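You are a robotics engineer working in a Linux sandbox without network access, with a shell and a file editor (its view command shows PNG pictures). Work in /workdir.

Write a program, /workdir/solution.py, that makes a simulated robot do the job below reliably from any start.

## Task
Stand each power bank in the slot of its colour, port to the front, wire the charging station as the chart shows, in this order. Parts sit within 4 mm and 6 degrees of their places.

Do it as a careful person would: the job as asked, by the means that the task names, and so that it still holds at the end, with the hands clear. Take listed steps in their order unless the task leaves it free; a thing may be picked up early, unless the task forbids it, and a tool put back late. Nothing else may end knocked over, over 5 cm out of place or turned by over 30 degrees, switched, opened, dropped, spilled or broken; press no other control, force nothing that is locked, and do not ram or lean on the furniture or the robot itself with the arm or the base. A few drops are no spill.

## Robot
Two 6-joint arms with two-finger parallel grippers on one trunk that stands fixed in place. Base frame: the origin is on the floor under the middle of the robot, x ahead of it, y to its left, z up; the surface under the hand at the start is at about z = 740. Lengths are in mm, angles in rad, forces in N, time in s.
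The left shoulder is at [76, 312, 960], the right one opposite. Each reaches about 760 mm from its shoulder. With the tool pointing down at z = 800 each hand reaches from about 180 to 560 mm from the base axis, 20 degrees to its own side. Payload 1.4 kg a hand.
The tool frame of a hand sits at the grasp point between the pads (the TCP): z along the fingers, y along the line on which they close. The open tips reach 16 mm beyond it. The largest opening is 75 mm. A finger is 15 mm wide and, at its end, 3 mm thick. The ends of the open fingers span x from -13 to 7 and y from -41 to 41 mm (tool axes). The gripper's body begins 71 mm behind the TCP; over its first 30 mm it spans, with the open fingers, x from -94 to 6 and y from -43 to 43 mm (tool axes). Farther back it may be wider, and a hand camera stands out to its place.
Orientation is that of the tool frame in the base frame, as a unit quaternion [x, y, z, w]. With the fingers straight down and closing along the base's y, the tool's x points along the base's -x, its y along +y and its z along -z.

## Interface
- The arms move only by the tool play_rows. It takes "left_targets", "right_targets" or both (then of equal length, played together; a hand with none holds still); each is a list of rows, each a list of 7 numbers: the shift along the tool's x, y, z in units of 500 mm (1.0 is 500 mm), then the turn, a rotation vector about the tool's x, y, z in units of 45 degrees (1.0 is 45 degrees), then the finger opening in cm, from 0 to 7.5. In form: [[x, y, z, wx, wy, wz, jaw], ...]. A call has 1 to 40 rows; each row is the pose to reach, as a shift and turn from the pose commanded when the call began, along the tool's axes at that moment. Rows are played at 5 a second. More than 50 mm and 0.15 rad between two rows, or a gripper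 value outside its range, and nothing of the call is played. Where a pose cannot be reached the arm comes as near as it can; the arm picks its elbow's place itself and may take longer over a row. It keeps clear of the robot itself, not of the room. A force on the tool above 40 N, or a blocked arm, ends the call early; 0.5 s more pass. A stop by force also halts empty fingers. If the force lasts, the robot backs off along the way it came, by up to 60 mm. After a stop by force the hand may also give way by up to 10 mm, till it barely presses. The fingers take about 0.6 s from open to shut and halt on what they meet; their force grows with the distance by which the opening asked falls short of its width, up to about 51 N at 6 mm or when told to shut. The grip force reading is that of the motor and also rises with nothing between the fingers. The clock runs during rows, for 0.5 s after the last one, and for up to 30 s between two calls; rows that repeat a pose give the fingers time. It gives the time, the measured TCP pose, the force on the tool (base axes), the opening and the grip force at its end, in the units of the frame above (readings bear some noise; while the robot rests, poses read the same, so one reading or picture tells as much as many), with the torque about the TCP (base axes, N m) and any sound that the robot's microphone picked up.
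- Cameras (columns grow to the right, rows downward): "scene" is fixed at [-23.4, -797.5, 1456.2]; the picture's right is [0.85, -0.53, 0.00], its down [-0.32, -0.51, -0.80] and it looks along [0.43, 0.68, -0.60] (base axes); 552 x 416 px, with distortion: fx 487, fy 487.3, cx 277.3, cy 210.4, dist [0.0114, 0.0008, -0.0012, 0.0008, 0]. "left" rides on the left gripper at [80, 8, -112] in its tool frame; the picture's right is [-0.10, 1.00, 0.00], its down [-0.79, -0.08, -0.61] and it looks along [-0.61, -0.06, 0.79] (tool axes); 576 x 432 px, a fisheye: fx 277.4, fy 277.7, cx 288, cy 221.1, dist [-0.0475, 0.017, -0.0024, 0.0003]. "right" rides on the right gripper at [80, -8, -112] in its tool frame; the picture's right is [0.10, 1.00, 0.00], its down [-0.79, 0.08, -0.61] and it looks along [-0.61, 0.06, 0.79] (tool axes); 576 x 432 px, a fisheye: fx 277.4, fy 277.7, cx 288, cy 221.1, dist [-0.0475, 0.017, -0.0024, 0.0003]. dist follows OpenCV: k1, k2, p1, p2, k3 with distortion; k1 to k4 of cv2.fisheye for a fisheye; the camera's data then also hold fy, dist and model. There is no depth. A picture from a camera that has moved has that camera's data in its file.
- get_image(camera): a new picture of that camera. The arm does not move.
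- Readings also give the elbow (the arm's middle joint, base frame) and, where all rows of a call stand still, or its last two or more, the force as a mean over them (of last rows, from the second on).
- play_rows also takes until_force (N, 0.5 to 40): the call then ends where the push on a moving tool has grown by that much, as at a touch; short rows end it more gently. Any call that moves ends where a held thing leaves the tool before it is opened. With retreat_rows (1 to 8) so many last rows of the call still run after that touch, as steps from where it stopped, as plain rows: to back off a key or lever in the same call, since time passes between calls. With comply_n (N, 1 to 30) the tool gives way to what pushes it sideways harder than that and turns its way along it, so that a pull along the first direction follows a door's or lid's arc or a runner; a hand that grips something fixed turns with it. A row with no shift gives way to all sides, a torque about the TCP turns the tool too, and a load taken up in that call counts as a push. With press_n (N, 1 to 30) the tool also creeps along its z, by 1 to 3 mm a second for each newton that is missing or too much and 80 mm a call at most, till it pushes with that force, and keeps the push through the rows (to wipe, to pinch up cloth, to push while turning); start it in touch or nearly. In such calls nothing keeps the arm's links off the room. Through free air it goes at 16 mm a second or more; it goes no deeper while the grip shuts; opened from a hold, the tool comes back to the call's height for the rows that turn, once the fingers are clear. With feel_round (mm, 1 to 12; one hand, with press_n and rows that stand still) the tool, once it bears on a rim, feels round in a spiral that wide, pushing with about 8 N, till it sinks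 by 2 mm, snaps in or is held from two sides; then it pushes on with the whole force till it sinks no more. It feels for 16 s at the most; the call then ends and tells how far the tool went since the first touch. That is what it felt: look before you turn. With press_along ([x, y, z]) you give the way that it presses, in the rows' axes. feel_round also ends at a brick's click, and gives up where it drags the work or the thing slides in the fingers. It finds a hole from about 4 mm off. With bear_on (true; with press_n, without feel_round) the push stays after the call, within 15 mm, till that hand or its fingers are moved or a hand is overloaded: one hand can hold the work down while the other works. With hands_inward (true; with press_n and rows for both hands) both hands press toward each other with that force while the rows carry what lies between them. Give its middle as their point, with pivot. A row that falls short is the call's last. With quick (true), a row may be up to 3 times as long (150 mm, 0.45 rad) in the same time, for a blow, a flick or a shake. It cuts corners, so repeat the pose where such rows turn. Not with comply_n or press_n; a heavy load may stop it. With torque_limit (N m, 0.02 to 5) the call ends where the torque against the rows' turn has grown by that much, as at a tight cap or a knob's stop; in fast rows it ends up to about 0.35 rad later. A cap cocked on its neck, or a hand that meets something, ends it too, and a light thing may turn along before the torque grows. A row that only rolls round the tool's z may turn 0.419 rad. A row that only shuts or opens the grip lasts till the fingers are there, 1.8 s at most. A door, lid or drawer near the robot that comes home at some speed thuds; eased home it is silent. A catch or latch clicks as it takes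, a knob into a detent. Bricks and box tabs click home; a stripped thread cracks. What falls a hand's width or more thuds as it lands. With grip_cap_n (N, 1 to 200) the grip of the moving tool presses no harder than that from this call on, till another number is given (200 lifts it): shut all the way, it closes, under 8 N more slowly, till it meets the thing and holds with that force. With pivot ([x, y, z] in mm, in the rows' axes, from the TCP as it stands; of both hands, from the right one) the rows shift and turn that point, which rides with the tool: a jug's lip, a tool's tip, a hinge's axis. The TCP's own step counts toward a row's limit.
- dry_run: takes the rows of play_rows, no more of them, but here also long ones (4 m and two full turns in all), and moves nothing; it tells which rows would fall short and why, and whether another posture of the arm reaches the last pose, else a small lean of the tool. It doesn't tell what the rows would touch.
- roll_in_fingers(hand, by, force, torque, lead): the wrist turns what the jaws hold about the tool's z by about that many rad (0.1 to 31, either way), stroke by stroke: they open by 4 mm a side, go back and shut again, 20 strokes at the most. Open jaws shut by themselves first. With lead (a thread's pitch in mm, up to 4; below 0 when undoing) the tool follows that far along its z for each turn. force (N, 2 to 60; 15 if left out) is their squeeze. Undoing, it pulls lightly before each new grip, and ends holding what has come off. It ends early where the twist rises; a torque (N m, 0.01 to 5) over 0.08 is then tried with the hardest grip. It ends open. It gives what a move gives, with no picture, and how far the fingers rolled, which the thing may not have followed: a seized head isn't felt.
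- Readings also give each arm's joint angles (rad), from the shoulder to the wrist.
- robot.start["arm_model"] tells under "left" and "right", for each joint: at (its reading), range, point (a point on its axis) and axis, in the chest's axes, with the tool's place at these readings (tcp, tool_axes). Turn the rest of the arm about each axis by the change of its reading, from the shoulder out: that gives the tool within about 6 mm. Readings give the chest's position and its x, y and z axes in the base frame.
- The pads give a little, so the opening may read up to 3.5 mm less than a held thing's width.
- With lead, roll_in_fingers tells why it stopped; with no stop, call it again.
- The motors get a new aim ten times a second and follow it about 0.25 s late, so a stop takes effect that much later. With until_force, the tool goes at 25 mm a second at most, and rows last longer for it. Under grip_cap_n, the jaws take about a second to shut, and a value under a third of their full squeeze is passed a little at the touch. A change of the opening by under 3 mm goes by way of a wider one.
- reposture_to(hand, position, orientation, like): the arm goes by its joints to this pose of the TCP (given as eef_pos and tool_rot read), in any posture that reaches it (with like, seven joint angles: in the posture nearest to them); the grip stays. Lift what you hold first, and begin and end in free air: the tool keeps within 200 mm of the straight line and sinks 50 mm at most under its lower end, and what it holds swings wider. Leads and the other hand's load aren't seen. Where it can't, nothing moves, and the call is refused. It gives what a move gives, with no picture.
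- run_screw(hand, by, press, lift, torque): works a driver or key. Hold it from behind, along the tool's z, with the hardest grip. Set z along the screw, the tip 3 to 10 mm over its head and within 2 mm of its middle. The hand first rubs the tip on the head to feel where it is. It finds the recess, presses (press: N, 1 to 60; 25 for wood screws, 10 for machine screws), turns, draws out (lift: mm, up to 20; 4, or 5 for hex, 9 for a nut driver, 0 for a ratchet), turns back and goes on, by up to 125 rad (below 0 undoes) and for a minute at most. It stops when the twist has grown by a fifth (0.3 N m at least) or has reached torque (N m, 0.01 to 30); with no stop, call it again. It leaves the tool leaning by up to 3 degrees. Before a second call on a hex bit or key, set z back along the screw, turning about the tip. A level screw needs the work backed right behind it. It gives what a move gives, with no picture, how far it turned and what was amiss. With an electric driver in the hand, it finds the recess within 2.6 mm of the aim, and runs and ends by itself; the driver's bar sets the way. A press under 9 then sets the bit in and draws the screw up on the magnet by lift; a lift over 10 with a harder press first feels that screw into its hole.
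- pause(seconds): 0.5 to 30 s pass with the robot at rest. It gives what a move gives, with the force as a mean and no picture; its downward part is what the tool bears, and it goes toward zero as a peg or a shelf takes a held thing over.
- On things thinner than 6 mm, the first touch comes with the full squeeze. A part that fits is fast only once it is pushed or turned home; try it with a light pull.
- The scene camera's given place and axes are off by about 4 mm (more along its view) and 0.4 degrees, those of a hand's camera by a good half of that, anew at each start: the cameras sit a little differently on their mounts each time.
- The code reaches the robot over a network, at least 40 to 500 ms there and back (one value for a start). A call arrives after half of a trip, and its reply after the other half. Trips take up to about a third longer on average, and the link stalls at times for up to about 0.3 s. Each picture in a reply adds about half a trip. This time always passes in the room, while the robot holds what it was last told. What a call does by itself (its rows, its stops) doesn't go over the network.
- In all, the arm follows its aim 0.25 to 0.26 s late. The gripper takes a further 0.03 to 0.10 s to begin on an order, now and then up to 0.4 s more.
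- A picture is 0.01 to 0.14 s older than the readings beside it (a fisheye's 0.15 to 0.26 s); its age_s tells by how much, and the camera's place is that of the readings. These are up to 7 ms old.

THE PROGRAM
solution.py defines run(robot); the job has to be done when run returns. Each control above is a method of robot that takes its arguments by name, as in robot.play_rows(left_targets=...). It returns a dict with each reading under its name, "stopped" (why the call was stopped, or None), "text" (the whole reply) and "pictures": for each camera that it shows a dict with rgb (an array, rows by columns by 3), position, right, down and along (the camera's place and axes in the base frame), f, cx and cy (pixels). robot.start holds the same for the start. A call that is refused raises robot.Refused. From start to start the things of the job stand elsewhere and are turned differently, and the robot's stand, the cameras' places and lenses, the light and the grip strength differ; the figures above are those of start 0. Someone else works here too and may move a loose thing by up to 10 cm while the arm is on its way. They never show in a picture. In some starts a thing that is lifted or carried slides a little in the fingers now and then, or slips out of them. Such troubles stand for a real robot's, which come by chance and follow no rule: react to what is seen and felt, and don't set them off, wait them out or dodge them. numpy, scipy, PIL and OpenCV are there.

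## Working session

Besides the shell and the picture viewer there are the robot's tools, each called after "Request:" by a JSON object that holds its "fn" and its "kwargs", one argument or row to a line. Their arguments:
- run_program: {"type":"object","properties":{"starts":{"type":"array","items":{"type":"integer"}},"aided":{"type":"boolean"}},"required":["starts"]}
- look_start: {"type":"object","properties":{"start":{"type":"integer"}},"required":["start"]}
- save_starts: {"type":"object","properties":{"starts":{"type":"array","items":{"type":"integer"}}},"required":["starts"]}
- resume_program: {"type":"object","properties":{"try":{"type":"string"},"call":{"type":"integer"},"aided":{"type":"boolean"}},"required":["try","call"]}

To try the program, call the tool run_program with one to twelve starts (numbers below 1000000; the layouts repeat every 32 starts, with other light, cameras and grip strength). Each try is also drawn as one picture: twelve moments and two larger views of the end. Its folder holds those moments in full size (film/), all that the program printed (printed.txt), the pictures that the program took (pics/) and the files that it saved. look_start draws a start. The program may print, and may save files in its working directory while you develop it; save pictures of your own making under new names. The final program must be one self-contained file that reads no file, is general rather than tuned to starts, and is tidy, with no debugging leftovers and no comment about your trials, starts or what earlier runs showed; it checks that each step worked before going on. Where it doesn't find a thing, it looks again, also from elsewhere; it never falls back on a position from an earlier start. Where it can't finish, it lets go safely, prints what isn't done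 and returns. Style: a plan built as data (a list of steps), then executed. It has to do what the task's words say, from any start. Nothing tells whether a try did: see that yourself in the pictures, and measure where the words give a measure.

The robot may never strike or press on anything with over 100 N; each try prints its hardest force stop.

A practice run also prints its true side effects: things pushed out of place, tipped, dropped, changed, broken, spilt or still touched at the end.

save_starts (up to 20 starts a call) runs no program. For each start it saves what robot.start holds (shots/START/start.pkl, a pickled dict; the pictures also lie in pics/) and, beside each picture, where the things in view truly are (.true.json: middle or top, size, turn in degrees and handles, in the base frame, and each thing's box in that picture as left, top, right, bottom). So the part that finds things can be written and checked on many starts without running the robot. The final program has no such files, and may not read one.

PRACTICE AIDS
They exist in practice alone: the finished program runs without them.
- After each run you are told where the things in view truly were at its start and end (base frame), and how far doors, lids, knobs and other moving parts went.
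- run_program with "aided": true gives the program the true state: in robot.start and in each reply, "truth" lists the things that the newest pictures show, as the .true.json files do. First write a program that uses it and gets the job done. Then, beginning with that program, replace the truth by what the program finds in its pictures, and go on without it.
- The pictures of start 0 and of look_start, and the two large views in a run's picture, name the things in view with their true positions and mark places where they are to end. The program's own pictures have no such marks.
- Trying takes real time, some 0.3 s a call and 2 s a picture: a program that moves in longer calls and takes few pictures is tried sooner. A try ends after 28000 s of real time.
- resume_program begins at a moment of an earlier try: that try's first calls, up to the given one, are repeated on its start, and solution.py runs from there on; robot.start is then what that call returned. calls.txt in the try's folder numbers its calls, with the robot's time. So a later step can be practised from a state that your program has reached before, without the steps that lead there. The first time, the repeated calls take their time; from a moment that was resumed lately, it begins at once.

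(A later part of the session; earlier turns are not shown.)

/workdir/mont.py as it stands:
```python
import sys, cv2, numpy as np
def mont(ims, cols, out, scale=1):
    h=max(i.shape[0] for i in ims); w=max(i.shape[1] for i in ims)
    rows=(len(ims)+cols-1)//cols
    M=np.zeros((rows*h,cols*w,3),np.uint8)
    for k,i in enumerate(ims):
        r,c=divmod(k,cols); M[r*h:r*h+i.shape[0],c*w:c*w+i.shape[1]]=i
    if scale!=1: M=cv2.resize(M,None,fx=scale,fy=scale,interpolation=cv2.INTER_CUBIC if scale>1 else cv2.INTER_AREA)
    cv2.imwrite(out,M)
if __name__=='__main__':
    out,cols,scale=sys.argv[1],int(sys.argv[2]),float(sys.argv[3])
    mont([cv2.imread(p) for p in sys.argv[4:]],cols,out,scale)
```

```bash
cd /workdir; ls; ls dev src runs; cat src/00_head.py src/10_geom.py src/20_picture.py
```

```text
dev
mont.py
pics
runs
shots
solution.py
src
start0
v
dev:
ba.py
ba2.py
ba3.py
cal.py
cal2.py
cam.py
e1.py
e2.py
e3.py
e4.py
e5.py
vw.py
xlib.py

runs:
003_start4
004_start0
005_start0
006_start1
006_start10
006_start18
006_start6
007_start0
008_start0

src:
00_head.py
10_geom.py
20_picture.py
30_shape.py
"""Stand three power banks in their slots, then wire the charging station."""
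from dataclasses import dataclass, field

import cv2
import numpy as np
from scipy import ndimage
from scipy.spatial.transform import Rotation


# ---------------------------------------------------------------- geometry

DEG = np.pi / 180
TABLE = 740.0
UP = np.array([0.0, 0.0, 1.0])
FINGERS_DOWN = np.diag([-1.0, 1.0, -1.0])


def rx(a):
    c, s = np.cos(a), np.sin(a)
    return np.array([[1, 0, 0], [0, c, -s], [0, s, c]])


def ry(a):
    c, s = np.cos(a), np.sin(a)
    return np.array([[c, 0, s], [0, 1, 0], [-s, 0, c]])


def rz(a):
    c, s = np.cos(a), np.sin(a)
    return np.array([[c, -s, 0], [s, c, 0], [0, 0, 1]])


def pose(place=(0, 0, 0), axes=None):
    """A 4 x 4 rigid transform."""
    T = np.eye(4)
    T[:3, 3] = place
    if axes is not None:
        T[:3, :3] = axes
    return T


def inv(T):
    return pose(-T[:3, :3].T @ T[:3, 3], T[:3, :3].T)


def apply(T, points):
    return np.asarray(points, float) @ T[:3, :3].T + T[:3, 3]


def nudge(step):
    """The transform for a step of six numbers: a shift and a rotation vector."""
    return pose(step[:3], cv2.Rodrigues(np.array(step[3:], float))[0])


def offset(A, B):
    """The step, in A's axes, that takes A to B."""
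    D = inv(A) @ B
    return np.r_[D[:3, 3], Rotation.from_matrix(D[:3, :3]).as_rotvec()]


def adjoint(T):
    """Carries small steps from the frame T to the frame that T is given in."""
    A = np.zeros((6, 6))
    A[:3, :3] = A[3:, 3:] = T[:3, :3]
    A[:3, 3:] = np.cross(T[:3, 3], T[:3, :3].T).T
    return A


def spread(shift, degrees):
    """A covariance from standard deviations in mm and in degrees."""
    return np.diag(np.r_[np.broadcast_to(shift, 3), np.broadcast_to(degrees, 3) * DEG] ** 2.0)


def heading(T):
    return np.arctan2(T[1, 0], T[0, 0])


def wrap(angle):
    return (angle + np.pi) % (2 * np.pi) - np.pi


def unit(v):
    return v / (np.linalg.norm(v, axis=-1, keepdims=True) + 1e-12)


def grid(*axes):
    """All combinations of the given values, one to a row."""
    return np.stack(np.meshgrid(*axes, indexing="ij"), -1).reshape(-1, len(axes)).astype(float)


def tool_axes(yaw, lean):
    """Fingers down, then leant forward by `lean`, then turned about the vertical."""
    return rz(yaw) @ ry(-lean) @ FINGERS_DOWN


# ---------------------------------------------------------------- pictures

INKS = ["red", "green", "blue", "yellow", "dark", "pale", "metal"]
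LEAST_STEP = np.array([0.06, 0.04, 0.05, 0.07, 0.07, 0.03, 0.06])   # of an edge, for each ink


def ink_maps(rgb):
    """How strongly each pixel shows each ink; the last axis follows INKS."""
    r, g, b = rgb[..., 0], rgb[..., 1], rgb[..., 2]
    total = r + g + b + 30
    shade = 0.3 * np.log(total)
    return np.stack([(r - np.maximum(g, b)) / total, (g - np.maximum(r, b)) / total,
                     (b - np.maximum(r, g)) / total, (np.minimum(r, g) - b) / total,
                     -shade, (b - r) / total, shade + 2 * (b - r) / total], -1)


class Picture:
    """One picture with its lens. Points are given in the camera's own frame."""

    def __init__(self, shot):
        self.rgb = np.asarray(shot["rgb"], np.float32)
        self.size = np.array(self.rgb.shape[1::-1])
        self.focal = np.array([shot["f"], shot.get("fy", shot["f"])])
        self.middle = np.array([shot["cx"], shot["cy"]])
        self.k = np.array(shot.get("dist", np.zeros(5)), float)
        self.fisheye = shot.get("model") == "fisheye"
        axes = Rotation.from_matrix(np.c_[shot["right"], shot["down"], shot["along"]])
        self.camera = pose(shot["position"], axes.as_matrix())
        self.inks = ink_maps(cv2.GaussianBlur(self.rgb, (0, 0), 0.6))
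        self.clear = np.ones(self.rgb.shape[:2], np.uint8)
        if self.fisheye:
            v, u = np.indices(self.clear.shape)
            self.clear[np.hypot(u - self.middle[0], v - self.middle[1]) > 1.03 * self.focal[0]] = 0

    def project(self, points):
        x, y, z = np.moveaxis(np.asarray(points, float), -1, 0)
        if self.fisheye:
            r = np.hypot(x, y) + 1e-9
            t = np.minimum(np.arctan2(r, z), 1.9)
            gain = t * np.polyval(np.r_[self.k[3::-1], 1], t * t) / r
            return np.stack([x * gain, y * gain], -1) * self.focal + self.middle
        x, y = np.clip(np.array([x, y]) / np.maximum(z, 1e-3), -1.5, 1.5)
        k1, k2, p1, p2, k3 = self.k
        r2 = x * x + y * y
        gain = 1 + r2 * (k1 + r2 * (k2 + r2 * k3))
        return np.stack([x * gain + 2 * p1 * x * y + p2 * (r2 + 2 * x * x),
                         y * gain + 2 * p2 * x * y + p1 * (r2 + 2 * y * y)], -1) * self.focal + self.middle

    def rays(self, pixels):
        u = (np.reshape(pixels, (-1, 2)) - self.middle) / self.focal
        if not self.fisheye:
            u = cv2.undistortPoints(u[:, None], np.eye(3), self.k)[:, 0]
            return unit(np.c_[u, np.ones(len(u))])
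        t = d = np.hypot(*u.T) + 1e-9
        for _ in range(8):
            t = d / np.polyval(np.r_[self.k[3::-1], 1], t * t)
        return np.c_[u * (np.sin(t) / d)[:, None], np.cos(t)]

    def cover(self, points, margin=3):
        """Marks the outline of these points as hidden."""
        hull = cv2.convexHull(np.round(self.project(points)).astype(np.int32))
        cv2.fillConvexPoly(self.clear, hull, 0)
        if margin:
            cv2.polylines(self.clear, [hull], True, 0, 2 * margin)

    def nearest(self, layer, pixels):
        u = np.clip(np.round(pixels).astype(int), 0, self.size - 1)
        return layer[u[..., 1], u[..., 0]]

    def shows(self, pixels):
        inside = ((pixels > 1) & (pixels < self.size - 2)).all(-1)
        return inside & (self.nearest(self.clear, pixels) > 0)

    def colours(self, pixels):
        return cv2.remap(self.rgb, pixels.astype(np.float32), None, cv2.INTER_LINEAR,
                         borderMode=cv2.BORDER_REPLICATE)
```

```bash
cd /workdir; cat src/30_shape.py; cat dev/xlib.py
```

```text
# ---------------------------------------------------------------- shapes and their fit to a picture

class Shape:
    """A rigid thing made of boxes and flat marks, with sample points along its edges.

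    A sample holds: a point, the edge's direction, the two normals that meet there, the
    rounding (below zero on the rim of a mark), its ink, its weight and its box's number.
    """

    def __init__(self, pitch):
        self.pitch = pitch
        self.boxes = np.zeros((0, 2, 3))
        self.box_inks = np.zeros(0, int)
        self.samples = np.zeros((0, 16))

    def _edge(self, a, b, first, second, rounding, ink, weight, box, pitch=None):
        count = max(1, int(round(np.linalg.norm(b - a) / (pitch or self.pitch))))
        points = a + np.outer((np.arange(count) + 0.5) / count, b - a)
        rest = np.r_[unit(b - a), first, second, rounding, INKS.index(ink), weight, box]
        self.samples = np.r_[self.samples, np.c_[points, np.tile(rest, (count, 1))]]

    def box(self, xs, ys, zs, ink, rounding=0.0, weight=1.0, pitch=None):
        ends = np.sort(np.array([xs, ys, zs], float), 1).T
        middle, half = ends.mean(0), (ends[1] - ends[0]) / 2 - rounding
        E = np.eye(3)
        for i in range(3) if weight else ():
            for s, t in grid([-1, 1], [-1, 1]):
                first, second = s * E[i - 1], t * E[i - 2]
                centre = middle + (first + second) * half
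                self._edge(centre - E[i] * half, centre + E[i] * half, first, second,
                           rounding, ink, weight, len(self.boxes), pitch)
        self.boxes = np.r_[self.boxes, [ends]]
        self.box_inks = np.r_[self.box_inks, INKS.index(ink)]
        return self

    def mark(self, centre, width, height, ink, disc=False, weight=1.0, pitch=None):
        """A flat mark on the face of the latest box that looks along -x."""
        if disc:
            turn = np.arange(9) * np.pi / 4
            rim = 1.08 * np.c_[np.cos(turn), np.sin(turn)]
        else:
            rim = np.array([[1, 1], [-1, 1], [-1, -1], [1, -1], [1, 1]])
        rim = centre + np.c_[np.zeros(len(rim)), rim * [width / 2, height / 2]]
        for a, b in zip(rim, rim[1:]):
            outward = unit(np.cross(b - a, [1, 0, 0]))
            trim = 0 if disc else 0.7 * unit(b - a)
            self._edge(a + trim, b - trim, [-1, 0, 0], outward, -1, ink, weight, len(self.boxes) - 1, pitch)
        return self

    def hits(self, eye, points):
        """Where the rays through the points enter each box (1 is the point itself)."""
        step = points - eye
        t = (self.boxes - eye) / np.where(np.abs(step) < 1e-9, 1e-9, step)[:, None, None]
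        near, far = t.min(2).max(-1), t.max(2).min(-1)
        return np.where((near < far) & (near > 0), near, np.inf)

    def outline(self, eye):
        """The samples seen from `eye`: their numbers, points and outward directions."""
        S = self.samples
        core, along, first, second, rounding = S[:, :3], S[:, 3:6], S[:, 6:9], S[:, 9:12], S[:, 12]
        view = unit(eye - core)
        a, b = (view * first).sum(1), (view * second).sum(1)
        flat = rounding < 0
        ids = np.flatnonzero(np.where(flat, a > 0.3, a * b < 0))
        out = unit(np.cross(along[ids], view[ids]))
        out *= np.sign((out * (first + second)[ids]).sum(1))[:, None]
        out[flat[ids]] = second[ids][flat[ids]]
        points = core[ids] + out * np.maximum(rounding[ids], 0)[:, None]
        t = self.hits(eye, points + out)
        t[np.arange(len(ids)), S[ids, 15].astype(int)] = np.inf
        nearest = t.min(1)
        alike = np.isfinite(nearest) & (self.box_inks[t.argmin(1)] == S[ids, 13]) & ~flat[ids]
        keep = (nearest > 0.995) & ~alike
        return ids[keep], points[keep], out[keep]


@dataclass
class Fit:
    """Where a shape lies in a camera's frame, and how well its edges were found."""
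    pose: np.ndarray
    information: np.ndarray = field(default_factory=lambda: np.zeros((6, 6)))
    found: int = 0
    share: float = 0.0


def edge_points(picture, shape, seen):
    """The shape's visible samples with their pixels and outward normals in the picture."""
    ids, points, out = shape.outline(inv(seen)[:3, 3])
    pixels = picture.project(apply(seen, points))
    along = unit(picture.project(apply(seen, points + 0.2 * shape.samples[ids, 3:6])) - pixels)
    normals = along[:, ::-1] * [1, -1]
    outward = picture.project(apply(seen, points + 0.2 * out)) - pixels
    normals *= np.sign((normals * outward).sum(1))[:, None]
    keep = picture.shows(pixels - 2 * normals) & picture.shows(pixels + 2 * normals)
    return ids[keep], points[keep], pixels[keep], normals[keep]


def find_edges(picture, inks, pixels, normals, reach):
    """How far along each normal its ink ends, and how clearly (0 to 1)."""
    steps = np.arange(-reach - 2, reach + 2.1, 0.5)
    track = pixels[:, None] + normals[:, None] * steps[:, None]
    rgb = picture.colours(track)
    rows = np.arange(len(pixels))
    ink = ink_maps(rgb)[rows, :, inks]
    drop = (ink[:, :-8] + ink[:, 2:-6] - ink[:, 6:-2] - ink[:, 8:]) / 2 / LEAST_STEP[inks, None]
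    drop *= picture.shows(track)[:, 4:-4]
    best = (drop * np.exp(-0.5 * (steps[4:-4] / reach) ** 2)).argmax(1)
    window = rgb[rows[:, None], best[:, None] + np.arange(9)]
    change = window[:, 0] - window[:, -1]
    part = ((window - window[:, -1:]) * change[:, None]).sum(2) / ((change ** 2).sum(1)[:, None] + 1)
    shift = steps[best] + 0.5 * (np.clip(part, 0, 1).sum(1) - 0.5)
    return shift, np.clip(drop[rows, best] - 0.6, 0, 1)


def fit_shape(picture, shape, seen, covariance, reaches=(6, 4, 2, 2), expected=None):
    """Moves the shape from `seen` till its edges lie on those of the picture.

    `covariance`, in the shape's own axes, tells how far it may stray from `expected`.
    """
    expected = seen if expected is None else expected
    prior = np.linalg.inv(covariance)
    fit = Fit(seen)
    for reach in reaches:
        ids, points, pixels, normals = edge_points(picture, shape, seen)
        if len(ids) < 6:
            return Fit(seen)
        shift, clarity = find_edges(picture, shape.samples[ids, 13].astype(int), pixels, normals, reach)
        goal = (pixels * normals).sum(1) + shift
        weight = clarity * shape.samples[ids, 14]
        local = apply(seen, points)
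        across = (picture.project(local) * normals).sum(1)
        slope = np.stack([(picture.project(local + 0.01 * e) * normals).sum(1) - across
                          for e in seen[:3, :3].T], 1) / 0.01
        J = np.c_[slope, np.cross(points, slope)]
        for scale in (0.6 * reach, 0.4 * reach, 0.3 * reach):
            miss = goal - (picture.project(apply(seen, points)) * normals).sum(1)
            W = weight / (1 + (miss / scale) ** 2) ** 2 / max(1.0, 0.5 * reach) ** 2
            information = J.T @ (J * W[:, None])
            pull = J.T @ (W * miss) + prior @ offset(seen, expected)
            seen = seen @ nudge(np.linalg.solve(information + prior, pull))
        good = (clarity > 0.3) & (np.abs(miss) < 1.0)
        fit = Fit(seen, information, int(good.sum()), float(good.mean()))
    return fit


def best_swing(picture, shape, seen, reach, rolls=(0,)):
    """Turns the camera, by up to `reach` pixels and by each roll, to where the edges match best."""
    layers = cv2.GaussianBlur(picture.inks, (0, 0), 1.2) / LEAST_STEP
    ids, points, pixels, normals = edge_points(picture, shape, seen)
    if len(ids) < 6:
        return seen
    pick = np.linspace(0, len(ids) - 1, min(len(ids), 300)).astype(int)
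    inks, normals = shape.samples[ids[pick], 13].astype(int), normals[pick]
    weight, local = shape.samples[ids[pick], 14], apply(seen, points[pick])
    steps = np.arange(-reach, reach + 1, 2.5) / picture.focal[0]
    turns = Rotation.from_rotvec(grid(steps, steps, np.array(rolls) * DEG)).as_matrix()
    moved = picture.project(local @ turns.transpose(0, 2, 1))
    sides = [np.clip(np.round(moved + s * normals).astype(int), 0, picture.size - 1) for s in (-2, 2)]
    inner, outer = (layers[u[..., 1], u[..., 0], inks] for u in sides)
    score = (np.clip(inner - outer, -0.5, 1.5) * picture.shows(moved)) @ weight
    return pose(axes=turns[score.argmax()]) @ seen


import numpy as np, pickle, os, time
from scipy.spatial.transform import Rotation as Rot
np.set_printoptions(precision=2,suppress=True,linewidth=170)
DOWN=np.diag([-1.,1,-1])
def rx(a): c,s=np.cos(a),np.sin(a); return np.array([[1,0,0],[0,c,-s],[0,s,c]])
def ry(a): c,s=np.cos(a),np.sin(a); return np.array([[c,0,s],[0,1,0],[-s,0,c]])
def rz(a): c,s=np.cos(a),np.sin(a); return np.array([[c,-s,0],[s,c,0],[0,0,1]])
def tool(yaw=0,pitch=0,roll=0): return rz(np.radians(yaw))@rx(np.radians(roll))@ry(-np.radians(pitch))@DOWN
BASE={'left':np.array([60,300,960.]),'right':np.array([60,-300,960.])}
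# canonical joints: azimuth, shoulder, elbow, wrist pitch, wrist swing, roll
def canon(h,q):
    s=1 if h=='right' else -1
    return np.array([s*q[0],q[1],q[3],q[4],-s*(q[5]-np.pi/2),-s*q[6]])
def uncanon(h,c):
    s=1 if h=='right' else -1
    return [s*c[0],c[1],0.,c[2],c[3],np.pi/2-s*c[4],-s*c[5]]
def fk(h,c):
    A=rz(c[0]); R4=A@ry(c[1]+c[2]+c[3]-np.pi)
    w=BASE[h]+A@(np.array([20.,0,0])+ry(c[1])@[0,0,264]+ry(c[1]+c[2]-np.pi/2)@[245,0,60])+R4@[0,0,-74]
    R=R4@rx(c[4])@rz(c[5])@DOWN
    return w+R@[44,0,166.3],R
def ik(h,p,R):
    w=np.array(p)-R@[44,0,166.3]-BASE[h]
    a=np.arctan2(w[1],w[0]); M=rz(-a)@R@DOWN
    phi,b,g=Rot.from_matrix(M).as_euler('YXZ')
    r=np.hypot(w[0],w[1])-20+74*np.sin(phi); z=w[2]+74*np.cos(phi)
    L=np.hypot(245,60); d=np.hypot(r,z)
    cc=(d*d-264**2-L*L)/(2*264*L)
    if abs(cc)>1: return None
    e=np.arccos(cc)
    q2=np.arctan2(r,z)-np.arctan2(L*np.sin(e),264+L*np.cos(e)); q3=e+np.arctan2(60,245)
    return np.array([a,q2,q3,phi+np.pi-q2-q3,b,g])
class X:
    def __init__(s,robot):
        s.r=robot; s.last=robot.start; s.log=[]; s.moves=[]
        s.jaw={h:min(7.5,s.last[h+'_opening']/10) for h in('left','right')}
        s.cmd={h:s.pose(h) for h in('left','right')}
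    def pose(s,h): return np.array(s.last[h+'_eef_pos']),Rot.from_quat(s.last[h+'_tool_rot']).as_matrix()
    def q(s,h): return ik(h,*s.pose(h))
    def note(s,h,tag):
        s.moves.append(dict(h=h,tag=tag,cmd=s.cmd[h],read={k:v for k,v in s.last.items() if k not in('pictures','arm_model','truth')}))
    def sync(s,h,p,R):
        s.last=s.r.reposture_to(hand=h,position=list(map(float,p)),orientation=Rot.from_matrix(R).as_quat().tolist(),like=list(map(float,uncanon(h,ik(h,p,R)))))
        s.cmd[h]=(np.array(p,float),R); s.note(h,'sync'); s.report(h,'sync')
    def report(s,h,tag):
        p,R=s.cmd[h]; p1,R1=s.pose(h); r=s.last
        qc=ik(h,p,R)
        print(tag,h,p.round(1),'err',(p1-p).round(1),'dq',np.degrees(s.q(h)-qc).round(2) if qc is not None else None,r['stopped'],'F',r[h+'_contact_force'],'t',r['time'])
    def path(s,h,poses,jaw=None,hold=0,tag='go',**k):
        if jaw is not None: s.jaw[h]=jaw
        p0,R0=s.cmd[h]
        rows=[[*map(float,R0.T@(p-p0)/500),*map(float,Rot.from_matrix(R0.T@R).as_rotvec()/(np.pi/4)),s.jaw[h]] for p,R in poses]
        rows+=[rows[-1]]*hold
        s.last=s.r.play_rows(**{h+'_targets':rows},**k); s.cmd[h]=poses[-1]; s.note(h,tag); s.report(h,tag)
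        return s.last
    def go(s,h,p,R,step=40,**k):
        p0,R0=s.cmd[h]; p=np.array(p,float); w=Rot.from_matrix(R0.T@R).as_rotvec()
        n=int(max(1,np.ceil(np.linalg.norm(p-p0)/step),np.ceil(np.linalg.norm(w)/0.14)))
        return s.path(h,[(p0+(p-p0)*i/n,R0@Rot.from_rotvec(w*i/n).as_matrix()) for i in range(1,n+1)],**k)
    def pic(s,c,tag=''):
        r=s.r.get_image(camera=c)
        rec=dict(r['pictures'][c]); rec['tag']=tag; rec['cam']=c
        rec['read']={k:v for k,v in s.last.items() if k not in('pictures','arm_model','truth')}
        rec['truth']=r.get('truth'); rec['cmd']=dict(s.cmd)
        s.log.append(rec); print('pic',len(s.log)-1,c,tag)
        return r
    def save(s): pickle.dump((s.log,s.moves),open('log.pkl','wb'))
```

```bash
cd /workdir; cat dev/ba.py dev/cal.py dev/cal2.py dev/ba3.py dev/vw.py
```

```text
import sys; sys.path.insert(0,'/workdir/dev')
for f in ['00_head','10_geom','20_picture','30_shape']: exec(open(f'/workdir/src/{f}.py').read())
from vw import load,mont
np.set_printoptions(precision=2,suppress=True,linewidth=170)
D0=dict(hubw=100,hubd=85,hubh=65,hubr=5,pitch=38,lw=30,lh=13.3,lz=51.5,pz=32,pw=14,ph=6.2,pd=6.8,
 dx=0,dy=-165,dw=45,dd=85,dh=65,dlw=30,dlh=13.2,dlz=51.5,dpz=32,dpw=10.3,dph=4.2,
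 sx=0,sy=-262,sw=30,sd=105,sh=65,slw=28,slh=13.3,slz=51.5,spz=32,
 ry=200,rp=48,rx0=-.8,rx1=101.3,ro=15.9,ri=12.6,rh=28.8,lipx=-7,liph=15,base=6.2,bw=74.5,bx0=-11.2,bx1=106)
def station(D):
    g=type('D',(),D); s=Shape(4)
    s.box((0,g.hubd),(-g.hubw,g.hubw),(0,g.hubh),'pale',g.hubr,.3,6)
    for i,ink in enumerate(['red','green','blue','yellow','dark']):
        y=(2-i)*g.pitch
        s.mark((0,y,g.lz),g.lw,g.lh,ink,pitch=3)
        s.mark((0,y,g.pz),*((g.pw,g.ph) if i<4 else (g.pd,g.pd)),'dark',i==4,pitch=2)
    s.box((g.dx,g.dx+g.dd),(g.dy-g.dw,g.dy+g.dw),(0,g.dh),'pale',g.hubr,.3,6)
    s.mark((g.dx,g.dy,g.dlz),g.dlw,g.dlh,'yellow',pitch=3).mark((g.dx,g.dy,g.dpz),g.dpw,g.dph,'dark',pitch=2)
    s.box((g.sx,g.sx+g.sd),(g.sy-g.sw,g.sy+g.sw),(0,g.sh),'dark',g.hubr,.5,5)
    s.mark((g.sx,g.sy,g.slz),g.slw,g.slh,'dark',pitch=3,weight=.5).mark((g.sx,g.sy,g.spz),g.pd,g.pd,'dark',True,weight=.3)
    s.box((g.bx0,g.bx1),(g.ry-g.bw,g.ry+g.bw),(0,g.base),'dark',0,.3,6)
    s.box((g.rx1,g.bx1),(g.ry-g.bw,g.ry+g.bw),(0,34),'dark',0,0)
    for i,ink in enumerate(['red','green','blue']):
        y=g.ry+(1-i)*g.rp
        for k in(-1,1): s.box((g.rx0,g.rx1),(y+k*g.ri,y+k*g.ro),(g.base,g.rh),ink,0,.4,6)
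        s.box((g.lipx,g.rx0),(y-g.ro,y+g.ro),(g.base,g.liph),ink,0,.7,3)
    return s
MOUNT={}
def hand_parts(w):
    out=[]
    for s in(-1,1):
        rings=[(16,-6,3),(2,-19,6),(-40,-58,25),(-60,-94,27)]
        for (z0,x0,t0),(z1,x1,t1) in zip(rings,rings[1:]):
            out.append(np.array([(x,s*(w/2+t),z) for z,xf,th in((z0,x0,t0),(z1,x1,t1)) for x in(6,xf) for t in(0,th)]))
    out.append(grid([6,-94],[-52,-25,0,25,52],[-58,-90]))
    out.append(grid([-10,-80],[-36,0,36],[-90,-170]))
    return out
def mk(rec):
    P=Picture(rec); h=rec['cam']
    if h!='scene':
        rd=rec['read']; T=pose(rd[h+'_eef_pos'],Rotation.from_quat(rd[h+'_tool_rot']).as_matrix())
        P.mount=inv(T)@P.camera; P.tool=T
        for part in hand_parts(rd[h+'_opening']): P.cover(apply(inv(P.mount),part))
    return P
def draw(P,shape,seen,k=1,im=None,col=(255,0,255),mask=True):
    if im is None:
        im=cv2.resize(np.ascontiguousarray(P.rgb[...,::-1].astype(np.uint8)),None,fx=k,fy=k,interpolation=cv2.INTER_CUBIC)
        if mask:
            cs,_=cv2.findContours(cv2.resize(P.clear,None,fx=k,fy=k,interpolation=cv2.INTER_NEAREST),cv2.RETR_LIST,cv2.CHAIN_APPROX_NONE); cv2.drawContours(im,cs,-1,(0,255,255),1)
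    ids,pts,px,n=edge_points(P,shape,seen)
    for u in px: cv2.circle(im,tuple(np.round(((u+.5)*k-.5)*4).astype(int)),2 if k<2 else 4,col,-1,cv2.LINE_AA,2)
    return im
if __name__=='__main__':
    import time,pickle
    L=load(4)+load(5); S=station(D0); W=pose((464.2,-26.6,740),rz(.6*DEG)); ims=[]; out=[]
    for i,rec in enumerate(L):
        P=mk(rec); s0=inv(P.camera)@W; t=time.time()
        s1=best_swing(P,S,s0,30,(-4,-2,0,2,4))
        A=adjoint(inv(s0)); C=A@spread(12,4)@A.T
        f=fit_shape(P,S,s1,C,(8,6,4,3,2,2),s0)
        print(i,rec['cam'],f.found,round(f.share,2),offset(P.camera,W@inv(f.pose))*[1,1,1,57.3,57.3,57.3],round(time.time()-t,2))
        ims.append(draw(P,S,f.pose)); out.append(f)
    pickle.dump([(f.pose,f.found,f.share) for f in out],open('/workdir/v/fits.pkl','wb'))
    mont([ims[i] for i in (0,1,5,14,19,27,32,36,39)],3,'/workdir/v/a.png')
from ba import *
import pickle,glob,time
S=station(D0)
def find_station(P,cam):
    pts=grid(np.arange(280,620,20),np.arange(-400,400,20),[TABLE]); u=P.project(apply(inv(cam),pts)); u=u[P.shows(u)]
    table=np.median(P.nearest(P.rgb,u),0)
    ink=ink_maps(cv2.GaussianBlur(P.rgb,(0,0),1)*np.array([200,190,150])/table)
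    lum=-ink[...,4]-.3*np.log(570)
    white=(ink[...,5]>-.03)&(lum>-.07); dark=(lum<-.15)&(ink[...,:4].max(-1)<.1); bare=(abs(ink[...,5]+.088)<.03)&(abs(lum)<.15)
    k=np.ones((5,5),np.uint8)
    maps=np.stack([cv2.dilate((ink[...,i]>t).astype(np.uint8),k) for i,t in enumerate((.15,.08,.1))]+[white,dark,bare],-1).astype(np.float32)
    maps=cv2.GaussianBlur(maps,(0,0),1.5)
    sp=[(grid([10,50,90],[200+48*(1-i)-14,200+48*(1-i)+14],[25]),i) for i in range(3)]
    sp+=[(grid([10,75],[-200,-130,-90,-30,30,90],[65]),3),(grid([10,50,95],[-282,-242],[65]),4),(grid([-25],[-260,-165,-60,60,150,250],[0]),5)]
    pts=np.concatenate([p for p,i in sp]); ch=np.concatenate([[i]*len(p) for p,i in sp])
    def best(c):
        co,si=np.cos(c[:,2:]),np.sin(c[:,2:])
        X=np.stack([c[:,:1]+co*pts[:,0]-si*pts[:,1],c[:,1:2]+si*pts[:,0]+co*pts[:,1],0*co+pts[:,2]+TABLE],-1)
        u=P.project(apply(inv(cam),X)); v=np.clip(np.round(u).astype(int),0,P.size-1)
        sc=np.where(P.shows(u),maps[v[...,1],v[...,0],ch],.4).mean(1); return c[sc.argmax()],sc.max()
    c,sc=best(grid(np.arange(380,640,10),np.arange(-250,300,10),np.arange(-15,16,3)*DEG))
    c,sc=best(c+grid(np.arange(-10,11,2),np.arange(-10,11,2),np.arange(-3,3.1,.5)*DEG))
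    return pose((c[0],c[1],TABLE),rz(c[2])),sc
if __name__=='__main__':
  for d in sorted(glob.glob('/workdir/runs/006_*')):
    L,M=pickle.load(open(d+'/log.pkl','rb'))
    P=mk(L[0]); W,sc=find_station(P,P.camera)
    f=fit_shape(P,S,inv(P.camera)@W,spread((10,10,3),(.3,.3,3)),(4,3,2,2)); W2=P.camera@f.pose
    print(d,W[:3,3],sc,W2[:3,3],heading(W2)/DEG,f.share)
    out=[]
    for i,rec in enumerate(L[1:]):
        P=mk(rec); s0=inv(P.camera)@W2
        s1=best_swing(P,S,s0,35,(-6,-3,0,3,6)); A=adjoint(inv(s0)); C=A@spread(20,5)@A.T
        f=fit_shape(P,S,s1,C,(10,8,6,4,3,2,2),s0)
        out.append(dict(h=rec['cam'],read=rec['read'],cmd=rec['cmd'][rec['cam']],cam=P.camera,tool=P.tool,seen=f.pose,info=f.information,found=f.found,share=f.share,W=W2))
    print(np.array([o['share'] for o in out]))
    pickle.dump(out,open(d+'/fits.pkl','wb'))
from ba import *
import pickle,glob
import xlib
from scipy.optimize import least_squares
def frames(h,c):
    A=rz(c[0]); B=xlib.BASE[h]; p2=B+A@[20,0,0]; p3=p2+A@ry(c[1])@[0,0,264]; p4=p3+A@ry(c[1]+c[2]-np.pi/2)@[245,0,60]
    R4=A@ry(c[1]+c[2]+c[3]-np.pi); p5=p4+R4@[0,0,-74]; R5=R4@rx(c[4]); R=R5@rz(c[5])@FINGERS_DOWN
    return np.array([B,p2,p3,p4,p5,p5]),np.array([UP,A[:,1],A[:,1],A[:,1],R4[:,0],R5[:,2]]),pose(p5+R@[44,0,166.3],R)
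def grav(h,c):
    P,A,T=frames(h,c)
    ms=[(1.4,(P[1]+P[2])/2,1),(1.0,(P[2]+P[3])/2,2),(.45,(P[3]+P[4])/2,3),(.4,P[4]+T[:3,2]*20,4),(.6,apply(T,[-35,0,-85]),5)]
    return np.array([sum(np.cross(p-P[j],[0,0,-9.81*m])@A[j] for m,p,k in ms if k>=j)/1000 for j in range(6)])
def data(d):
    F=[o for o in pickle.load(open(d+'/fits.pkl','rb')) if o['found']>110 and o['share']>.6]
    for o in F:
        h=o['h']; o['q']=xlib.ik(h,o['tool'][:3,3],o['tool'][:3,:3]); o['e']=xlib.ik(h,*o['cmd'])-o['q']; o['g']=grav(h,o['q'])
        o['mount']=inv(o['tool'])@o['cam']
        C=np.linalg.inv(o['info']+np.linalg.inv(spread(30,8)))
        A=adjoint(inv(o['mount'])).dot(adjoint(o['seen'])); A=adjoint(o['mount']@o['seen'])
        o['C']=A@C@A.T; o['L']=np.linalg.cholesky(np.linalg.inv(o['C']*.5+spread(.5,.15))).T
    return F
if __name__=='__main__':
  for d in sorted(glob.glob('/workdir/runs/006_*')):
    F=data(d); W0=F[0]['W']; W0=pose([*W0[:2,3],740],rz(heading(W0)))
    print(d[-8:],len(F),'meas sd',np.median([np.sqrt(np.diag(o['C']))*[1,1,1,57,57,57] for o in F],0))
    for mode in ['b','bm','bmg','bmge','bmges']:
        def res(x,raw=False):
            W=W0@nudge([x[0],x[1],0,0,0,x[2]*DEG]); r=[]
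            for o in F:
                y=x[3:33] if o['h']=='left' else x[33:]
                dq=y[:6]+y[12:18]*o['g']+y[18:24]*o['e']/DEG+y[24:30]*np.tanh(o['g']/.1)
                T=frames(o['h'],o['q']+dq*DEG)[2]@nudge(y[6:12]*[1,1,1,DEG,DEG,DEG])
                e=offset(T,W@inv(o['seen'])@inv(o['mount']))
                r.append(e if raw else o['L']@e)
            if raw: return np.array(r)
            sd=np.repeat([3,3 if 'm' in mode else 1e-3,2 if 'g' in mode else 1e-3,1 if 'e' in mode else 1e-3,1 if 's' in mode else 1e-3],6).astype(float); sd[9:12]*=.1
            return np.r_[np.ravel(r),x[:3]/[5,5,.5],x[3:]/np.r_[sd,sd]]
        s=least_squares(res,np.zeros(63),method='lm',max_nfev=64*4); e=res(s.x,True)*[1,1,1,57.3,57.3,57.3]
        print(' ',mode,'rms',np.sqrt((e**2).mean(0)),round(s.cost/len(F),1))
        if mode in('bmges',):
            for y in(s.x[3:33],s.x[33:]): print('    b',y[:6],'m',y[6:12],'\n      g',y[12:18],'e',y[18:24],'s',y[24:30])
from ba2 import *
S=station(D0); W=pose((459,-35,740))
def plug(D,ink):
    g=type('D',(),D); s=Shape(2)
    s.box((-g.L,0),(-g.w/2,g.w/2),(-g.h/2,g.h/2),ink,g.r)
    s.box((-1.5,g.tl),(-g.tw/2,g.tw/2),(-g.th/2,g.th/2),'pale',g.tr,.5)
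    s.box((-g.L-g.rl,-g.L+3),(-g.rw/2,g.rw/2),(-g.rw/2,g.rw/2),ink,g.rw/2-.3,.4)
    s.box((-g.L-g.rl-15,-g.L-g.rl+2),(-2,2),(-2,2),ink,0,0)
    return s
L=load(7)[:13]+[load(4)[i] for i in (4,7,8,9)]
sets={'large':('green',(303,-268,744.5),68,dict(L=24,w=16,h=9,r=1.3,tl=10,tw=12,th=4.5,tr=.3,rl=10,rw=5.6),[8,9,10,11,13,14,15]),
'small':('green',(266,-254,744.5),68,dict(L=24,w=13,h=9,r=1.3,tl=8,tw=8.4,th=2.6,tr=.5,rl=10,rw=5.6),[8,9,10,11,13,14,15]),
'round':('dark',(586,-426,745.5),113,dict(L=25,w=11,h=11,r=1.3,tl=10,tw=5.5,th=5.5,tr=2.6,rl=10,rw=5.6),[0,1,2,3,4,6,16])}
ims=[]
for name,(ink,c,yaw,D,idx) in sets.items():
    Ps=[];poses=[];pri=[]; sh=plug(D,ink)
    for i in idx:
        P=mk(L[i]); s0=inv(P.camera)@W; A=adjoint(inv(s0))
        f=fit_shape(P,S,best_swing(P,S,s0,30,(-4,-2,0,2,4)),A@spread(12,3)@A.T,(8,6,4,3,2,2),s0); cam=W@inv(f.pose) if f.found>60 else P.camera
        cc=np.array(c)+([-8,-11,0] if name=='round' and i in(3,4,6) else 0)
        s=inv(cam)@pose(cc,rz(yaw*DEG))@pose((12,0,0)); s1=best_swing(P,sh,s,18); C=spread((8,8,5),(2,2,5))
        g=fit_shape(P,sh,s1,C,(6,4,3,2)); print(name,i,f.found,g.found,round(g.share,2),end=';')
        if g.share>.55: Ps.append(P);poses.append(g.pose);pri.append((s,C))
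    D=bundle(Ps,poses,pri,D,lambda D:plug(D,ink),[k for k in D if k not in('w','tr')],[3]*4+[2]*6,verbose=False); sh=plug(D,ink)
    for P,T in list(zip(Ps,poses))[:5]:
        u=P.project(apply(T,[-12,0,0])).astype(int); im=np.pad(draw(P,sh,T,3,mask=False),((200,200),(200,200),(0,0))); ims.append(im[u[1]*3+40:u[1]*3+360,u[0]*3+40:u[0]*3+360])
mont(ims,5,'/workdir/v/a.png')
import sys,pickle,cv2,numpy as np
sys.path.insert(0,'/workdir')
from mont import mont
def load(run):
    import glob
    d=pickle.load(open(glob.glob(f'/workdir/runs/{int(run):03d}_*/log.pkl')[0],'rb'))
    return d[0] if isinstance(d,tuple) else d
if __name__=='__main__':
    L=load(sys.argv[1]); out=sys.argv[2]; cols=int(sys.argv[3]); sc=float(sys.argv[4])
    ims=[]
    for a in sys.argv[5:]:
        im=np.ascontiguousarray(L[int(a)]['rgb'][...,::-1])
        cv2.putText(im,a,(2,15),0,.5,(0,255,255)); ims.append(im)
    mont(ims,cols,'/workdir/v/'+out+'.png',sc)
def crop(r,x0,y0,x1,y1,k,g=1,flip=True):
    im=(r['rgb'] if isinstance(r,dict) else r)[y0:y1,x0:x1,::-1]
    im=(255*(im/255.)**g).astype(np.uint8)
    im=cv2.resize(im,None,fx=k,fy=k,interpolation=cv2.INTER_CUBIC)
    return im[::-1,::-1] if flip else im
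```

```bash
cd /workdir; ls start0/pics shots/0 shots/0/pics; cat shots/0/pics/*scene.true.json | head -c 5000; python3 mont.py v/a.png 3 1 start0/pics/000_scene.png start0/pics/000_left.png start0/pics/000_right.png; python3 mont.py v/b.png 4 0.9 shots/{1,2,3,4,5,6,7,8,9,10,11,12}/pics/*scene.png
```

```text
shots/0:
pics
start.pkl

shots/0/pics:
000_left.json
000_left.png
000_left.true.json
000_right.json
000_right.png
000_right.true.json
000_scene.json
000_scene.png
000_scene.true.json

start0/pics:
000_left.json
000_left.png
000_right.json
000_right.png
000_scene.json
000_scene.png
{"time_s": 0.0, "things": [{"name": "power bank", "centre": [499.0, 347.0, 768.0], "size": [22.0, 100.0, 56.0], "yaw": -74.0, "tilt": 0, "foot_top_z": [740.0, 796.0], "box": [202, 133, 214, 157]}, {"name": "power bank", "centre": [460.0, 429.0, 768.0], "size": [22.0, 100.0, 56.0], "yaw": 89.0, "tilt": 0, "foot_top_z": [740.0, 796.0], "box": [177, 119, 210, 147]}, {"name": "power bank", "centre": [503.0, 289.0, 768.0], "size": [22.0, 100.0, 56.0], "yaw": -94.0, "tilt": 0, "foot_top_z": [740.0, 796.0], "box": [210, 142, 240, 163]}, {"name": "red lead", "centre": [358.0, 272.0, 742.0], "corners": [[342.0, 193.0, 744.0], [400.0, 325.0, 742.0], [373.0, 333.0, 742.0], [306.0, 211.0, 744.0]], "top_z": 744.0, "box": [174, 161, 193, 189]}, {"name": "large plug", "centre": [298.0, 192.0, 744.0], "size": [16.0, 9.0, 44.0], "yaw": 155.0, "tilt": 90, "foot_top_z": [740.0, 749.0], "box": [171, 189, 178, 201]}, {"name": "small plug", "centre": [334.0, 176.0, 744.0], "size": [13.0, 9.0, 42.0], "yaw": 155.0, "tilt": 90, "foot_top_z": [740.0, 749.0], "box": [187, 188, 193, 198]}, {"name": "green lead", "centre": [248.0, -351.0, 742.0], "corners": [[241.0, -414.0, 742.0], [296.0, -286.0, 744.0], [259.0, -271.0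, 744.0], [212.0, -404.0, 741.0]], "top_z": 744.0, "box": [253, 320, 291, 392]}, {"name": "large plug", "centre": [303.0, -268.0, 744.0], "size": [16.0, 9.0, 44.0], "yaw": -22.0, "tilt": 90, "foot_top_z": [740.0, 749.0], "box": [268, 302, 278, 321]}, {"name": "small plug", "centre": [266.0, -254.0, 744.0], "size": [13.0, 9.0, 42.0], "yaw": -22.0, "tilt": 90, "foot_top_z": [740.0, 749.0], "box": [248, 306, 256, 324]}, {"name": "blue lead", "centre": [591.0, 350.0, 742.0], "corners": [[603.0, 270.0, 744.0], [640.0, 286.0, 744.0], [581.0, 416.0, 742.0], [553.0, 403.0, 742.0]], "top_z": 744.0}, {"name": "large plug", "centre": [610.0, 252.0, 744.0], "size": [16.0, 9.0, 44.0], "yaw": -157.0, "tilt": 90, "foot_top_z": [740.0, 749.0]}, {"name": "yellow lead", "centre": [488.0, -461.0, 742.0], "corners": [[501.0, -524.0, 742.0], [514.0, -386.0, 744.0], [475.0, -382.0, 744.0], [469.0, -524.0, 742.0]], "top_z": 744.0, "box": [381, 306, 450, 371]}, {"name": "large plug", "centre": [516.0, -366.0, 744.0], "size": [16.0, 9.0, 44.0], "yaw": -5.0, "tilt": 90, "foot_top_z": [740.0, 749.0], "box": [382, 291, 400, 308]}, {"name": "small plug", "centre": [476.0, -364.0, 744.0], "size": [13.0, 9.0, 42.0], "yaw": -5.0, "tilt": 90, "foot_top_z": [740.0, 749.0], "box": [367, 299, 383, 314]}, {"name": "black lead", "centre": [606.0, -523.0, 742.0], "corners": [[619.0, -586.0, 742.0], [647.0, -573.0, 742.0], [594.0, -444.0, 745.0], [557.0, -460.0, 745.0]], "top_z": 745.0, "box": [445, 308, 531, 358]}, {"name": "round plug", "centre": [586.0, -426.0, 745.0], "size": [11.0, 11.0, 45.0], "yaw": 23.0, "tilt": 90, "foot_top_z": [740.0, 751.0], "box": [429, 298, 452, 310]}]}
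```

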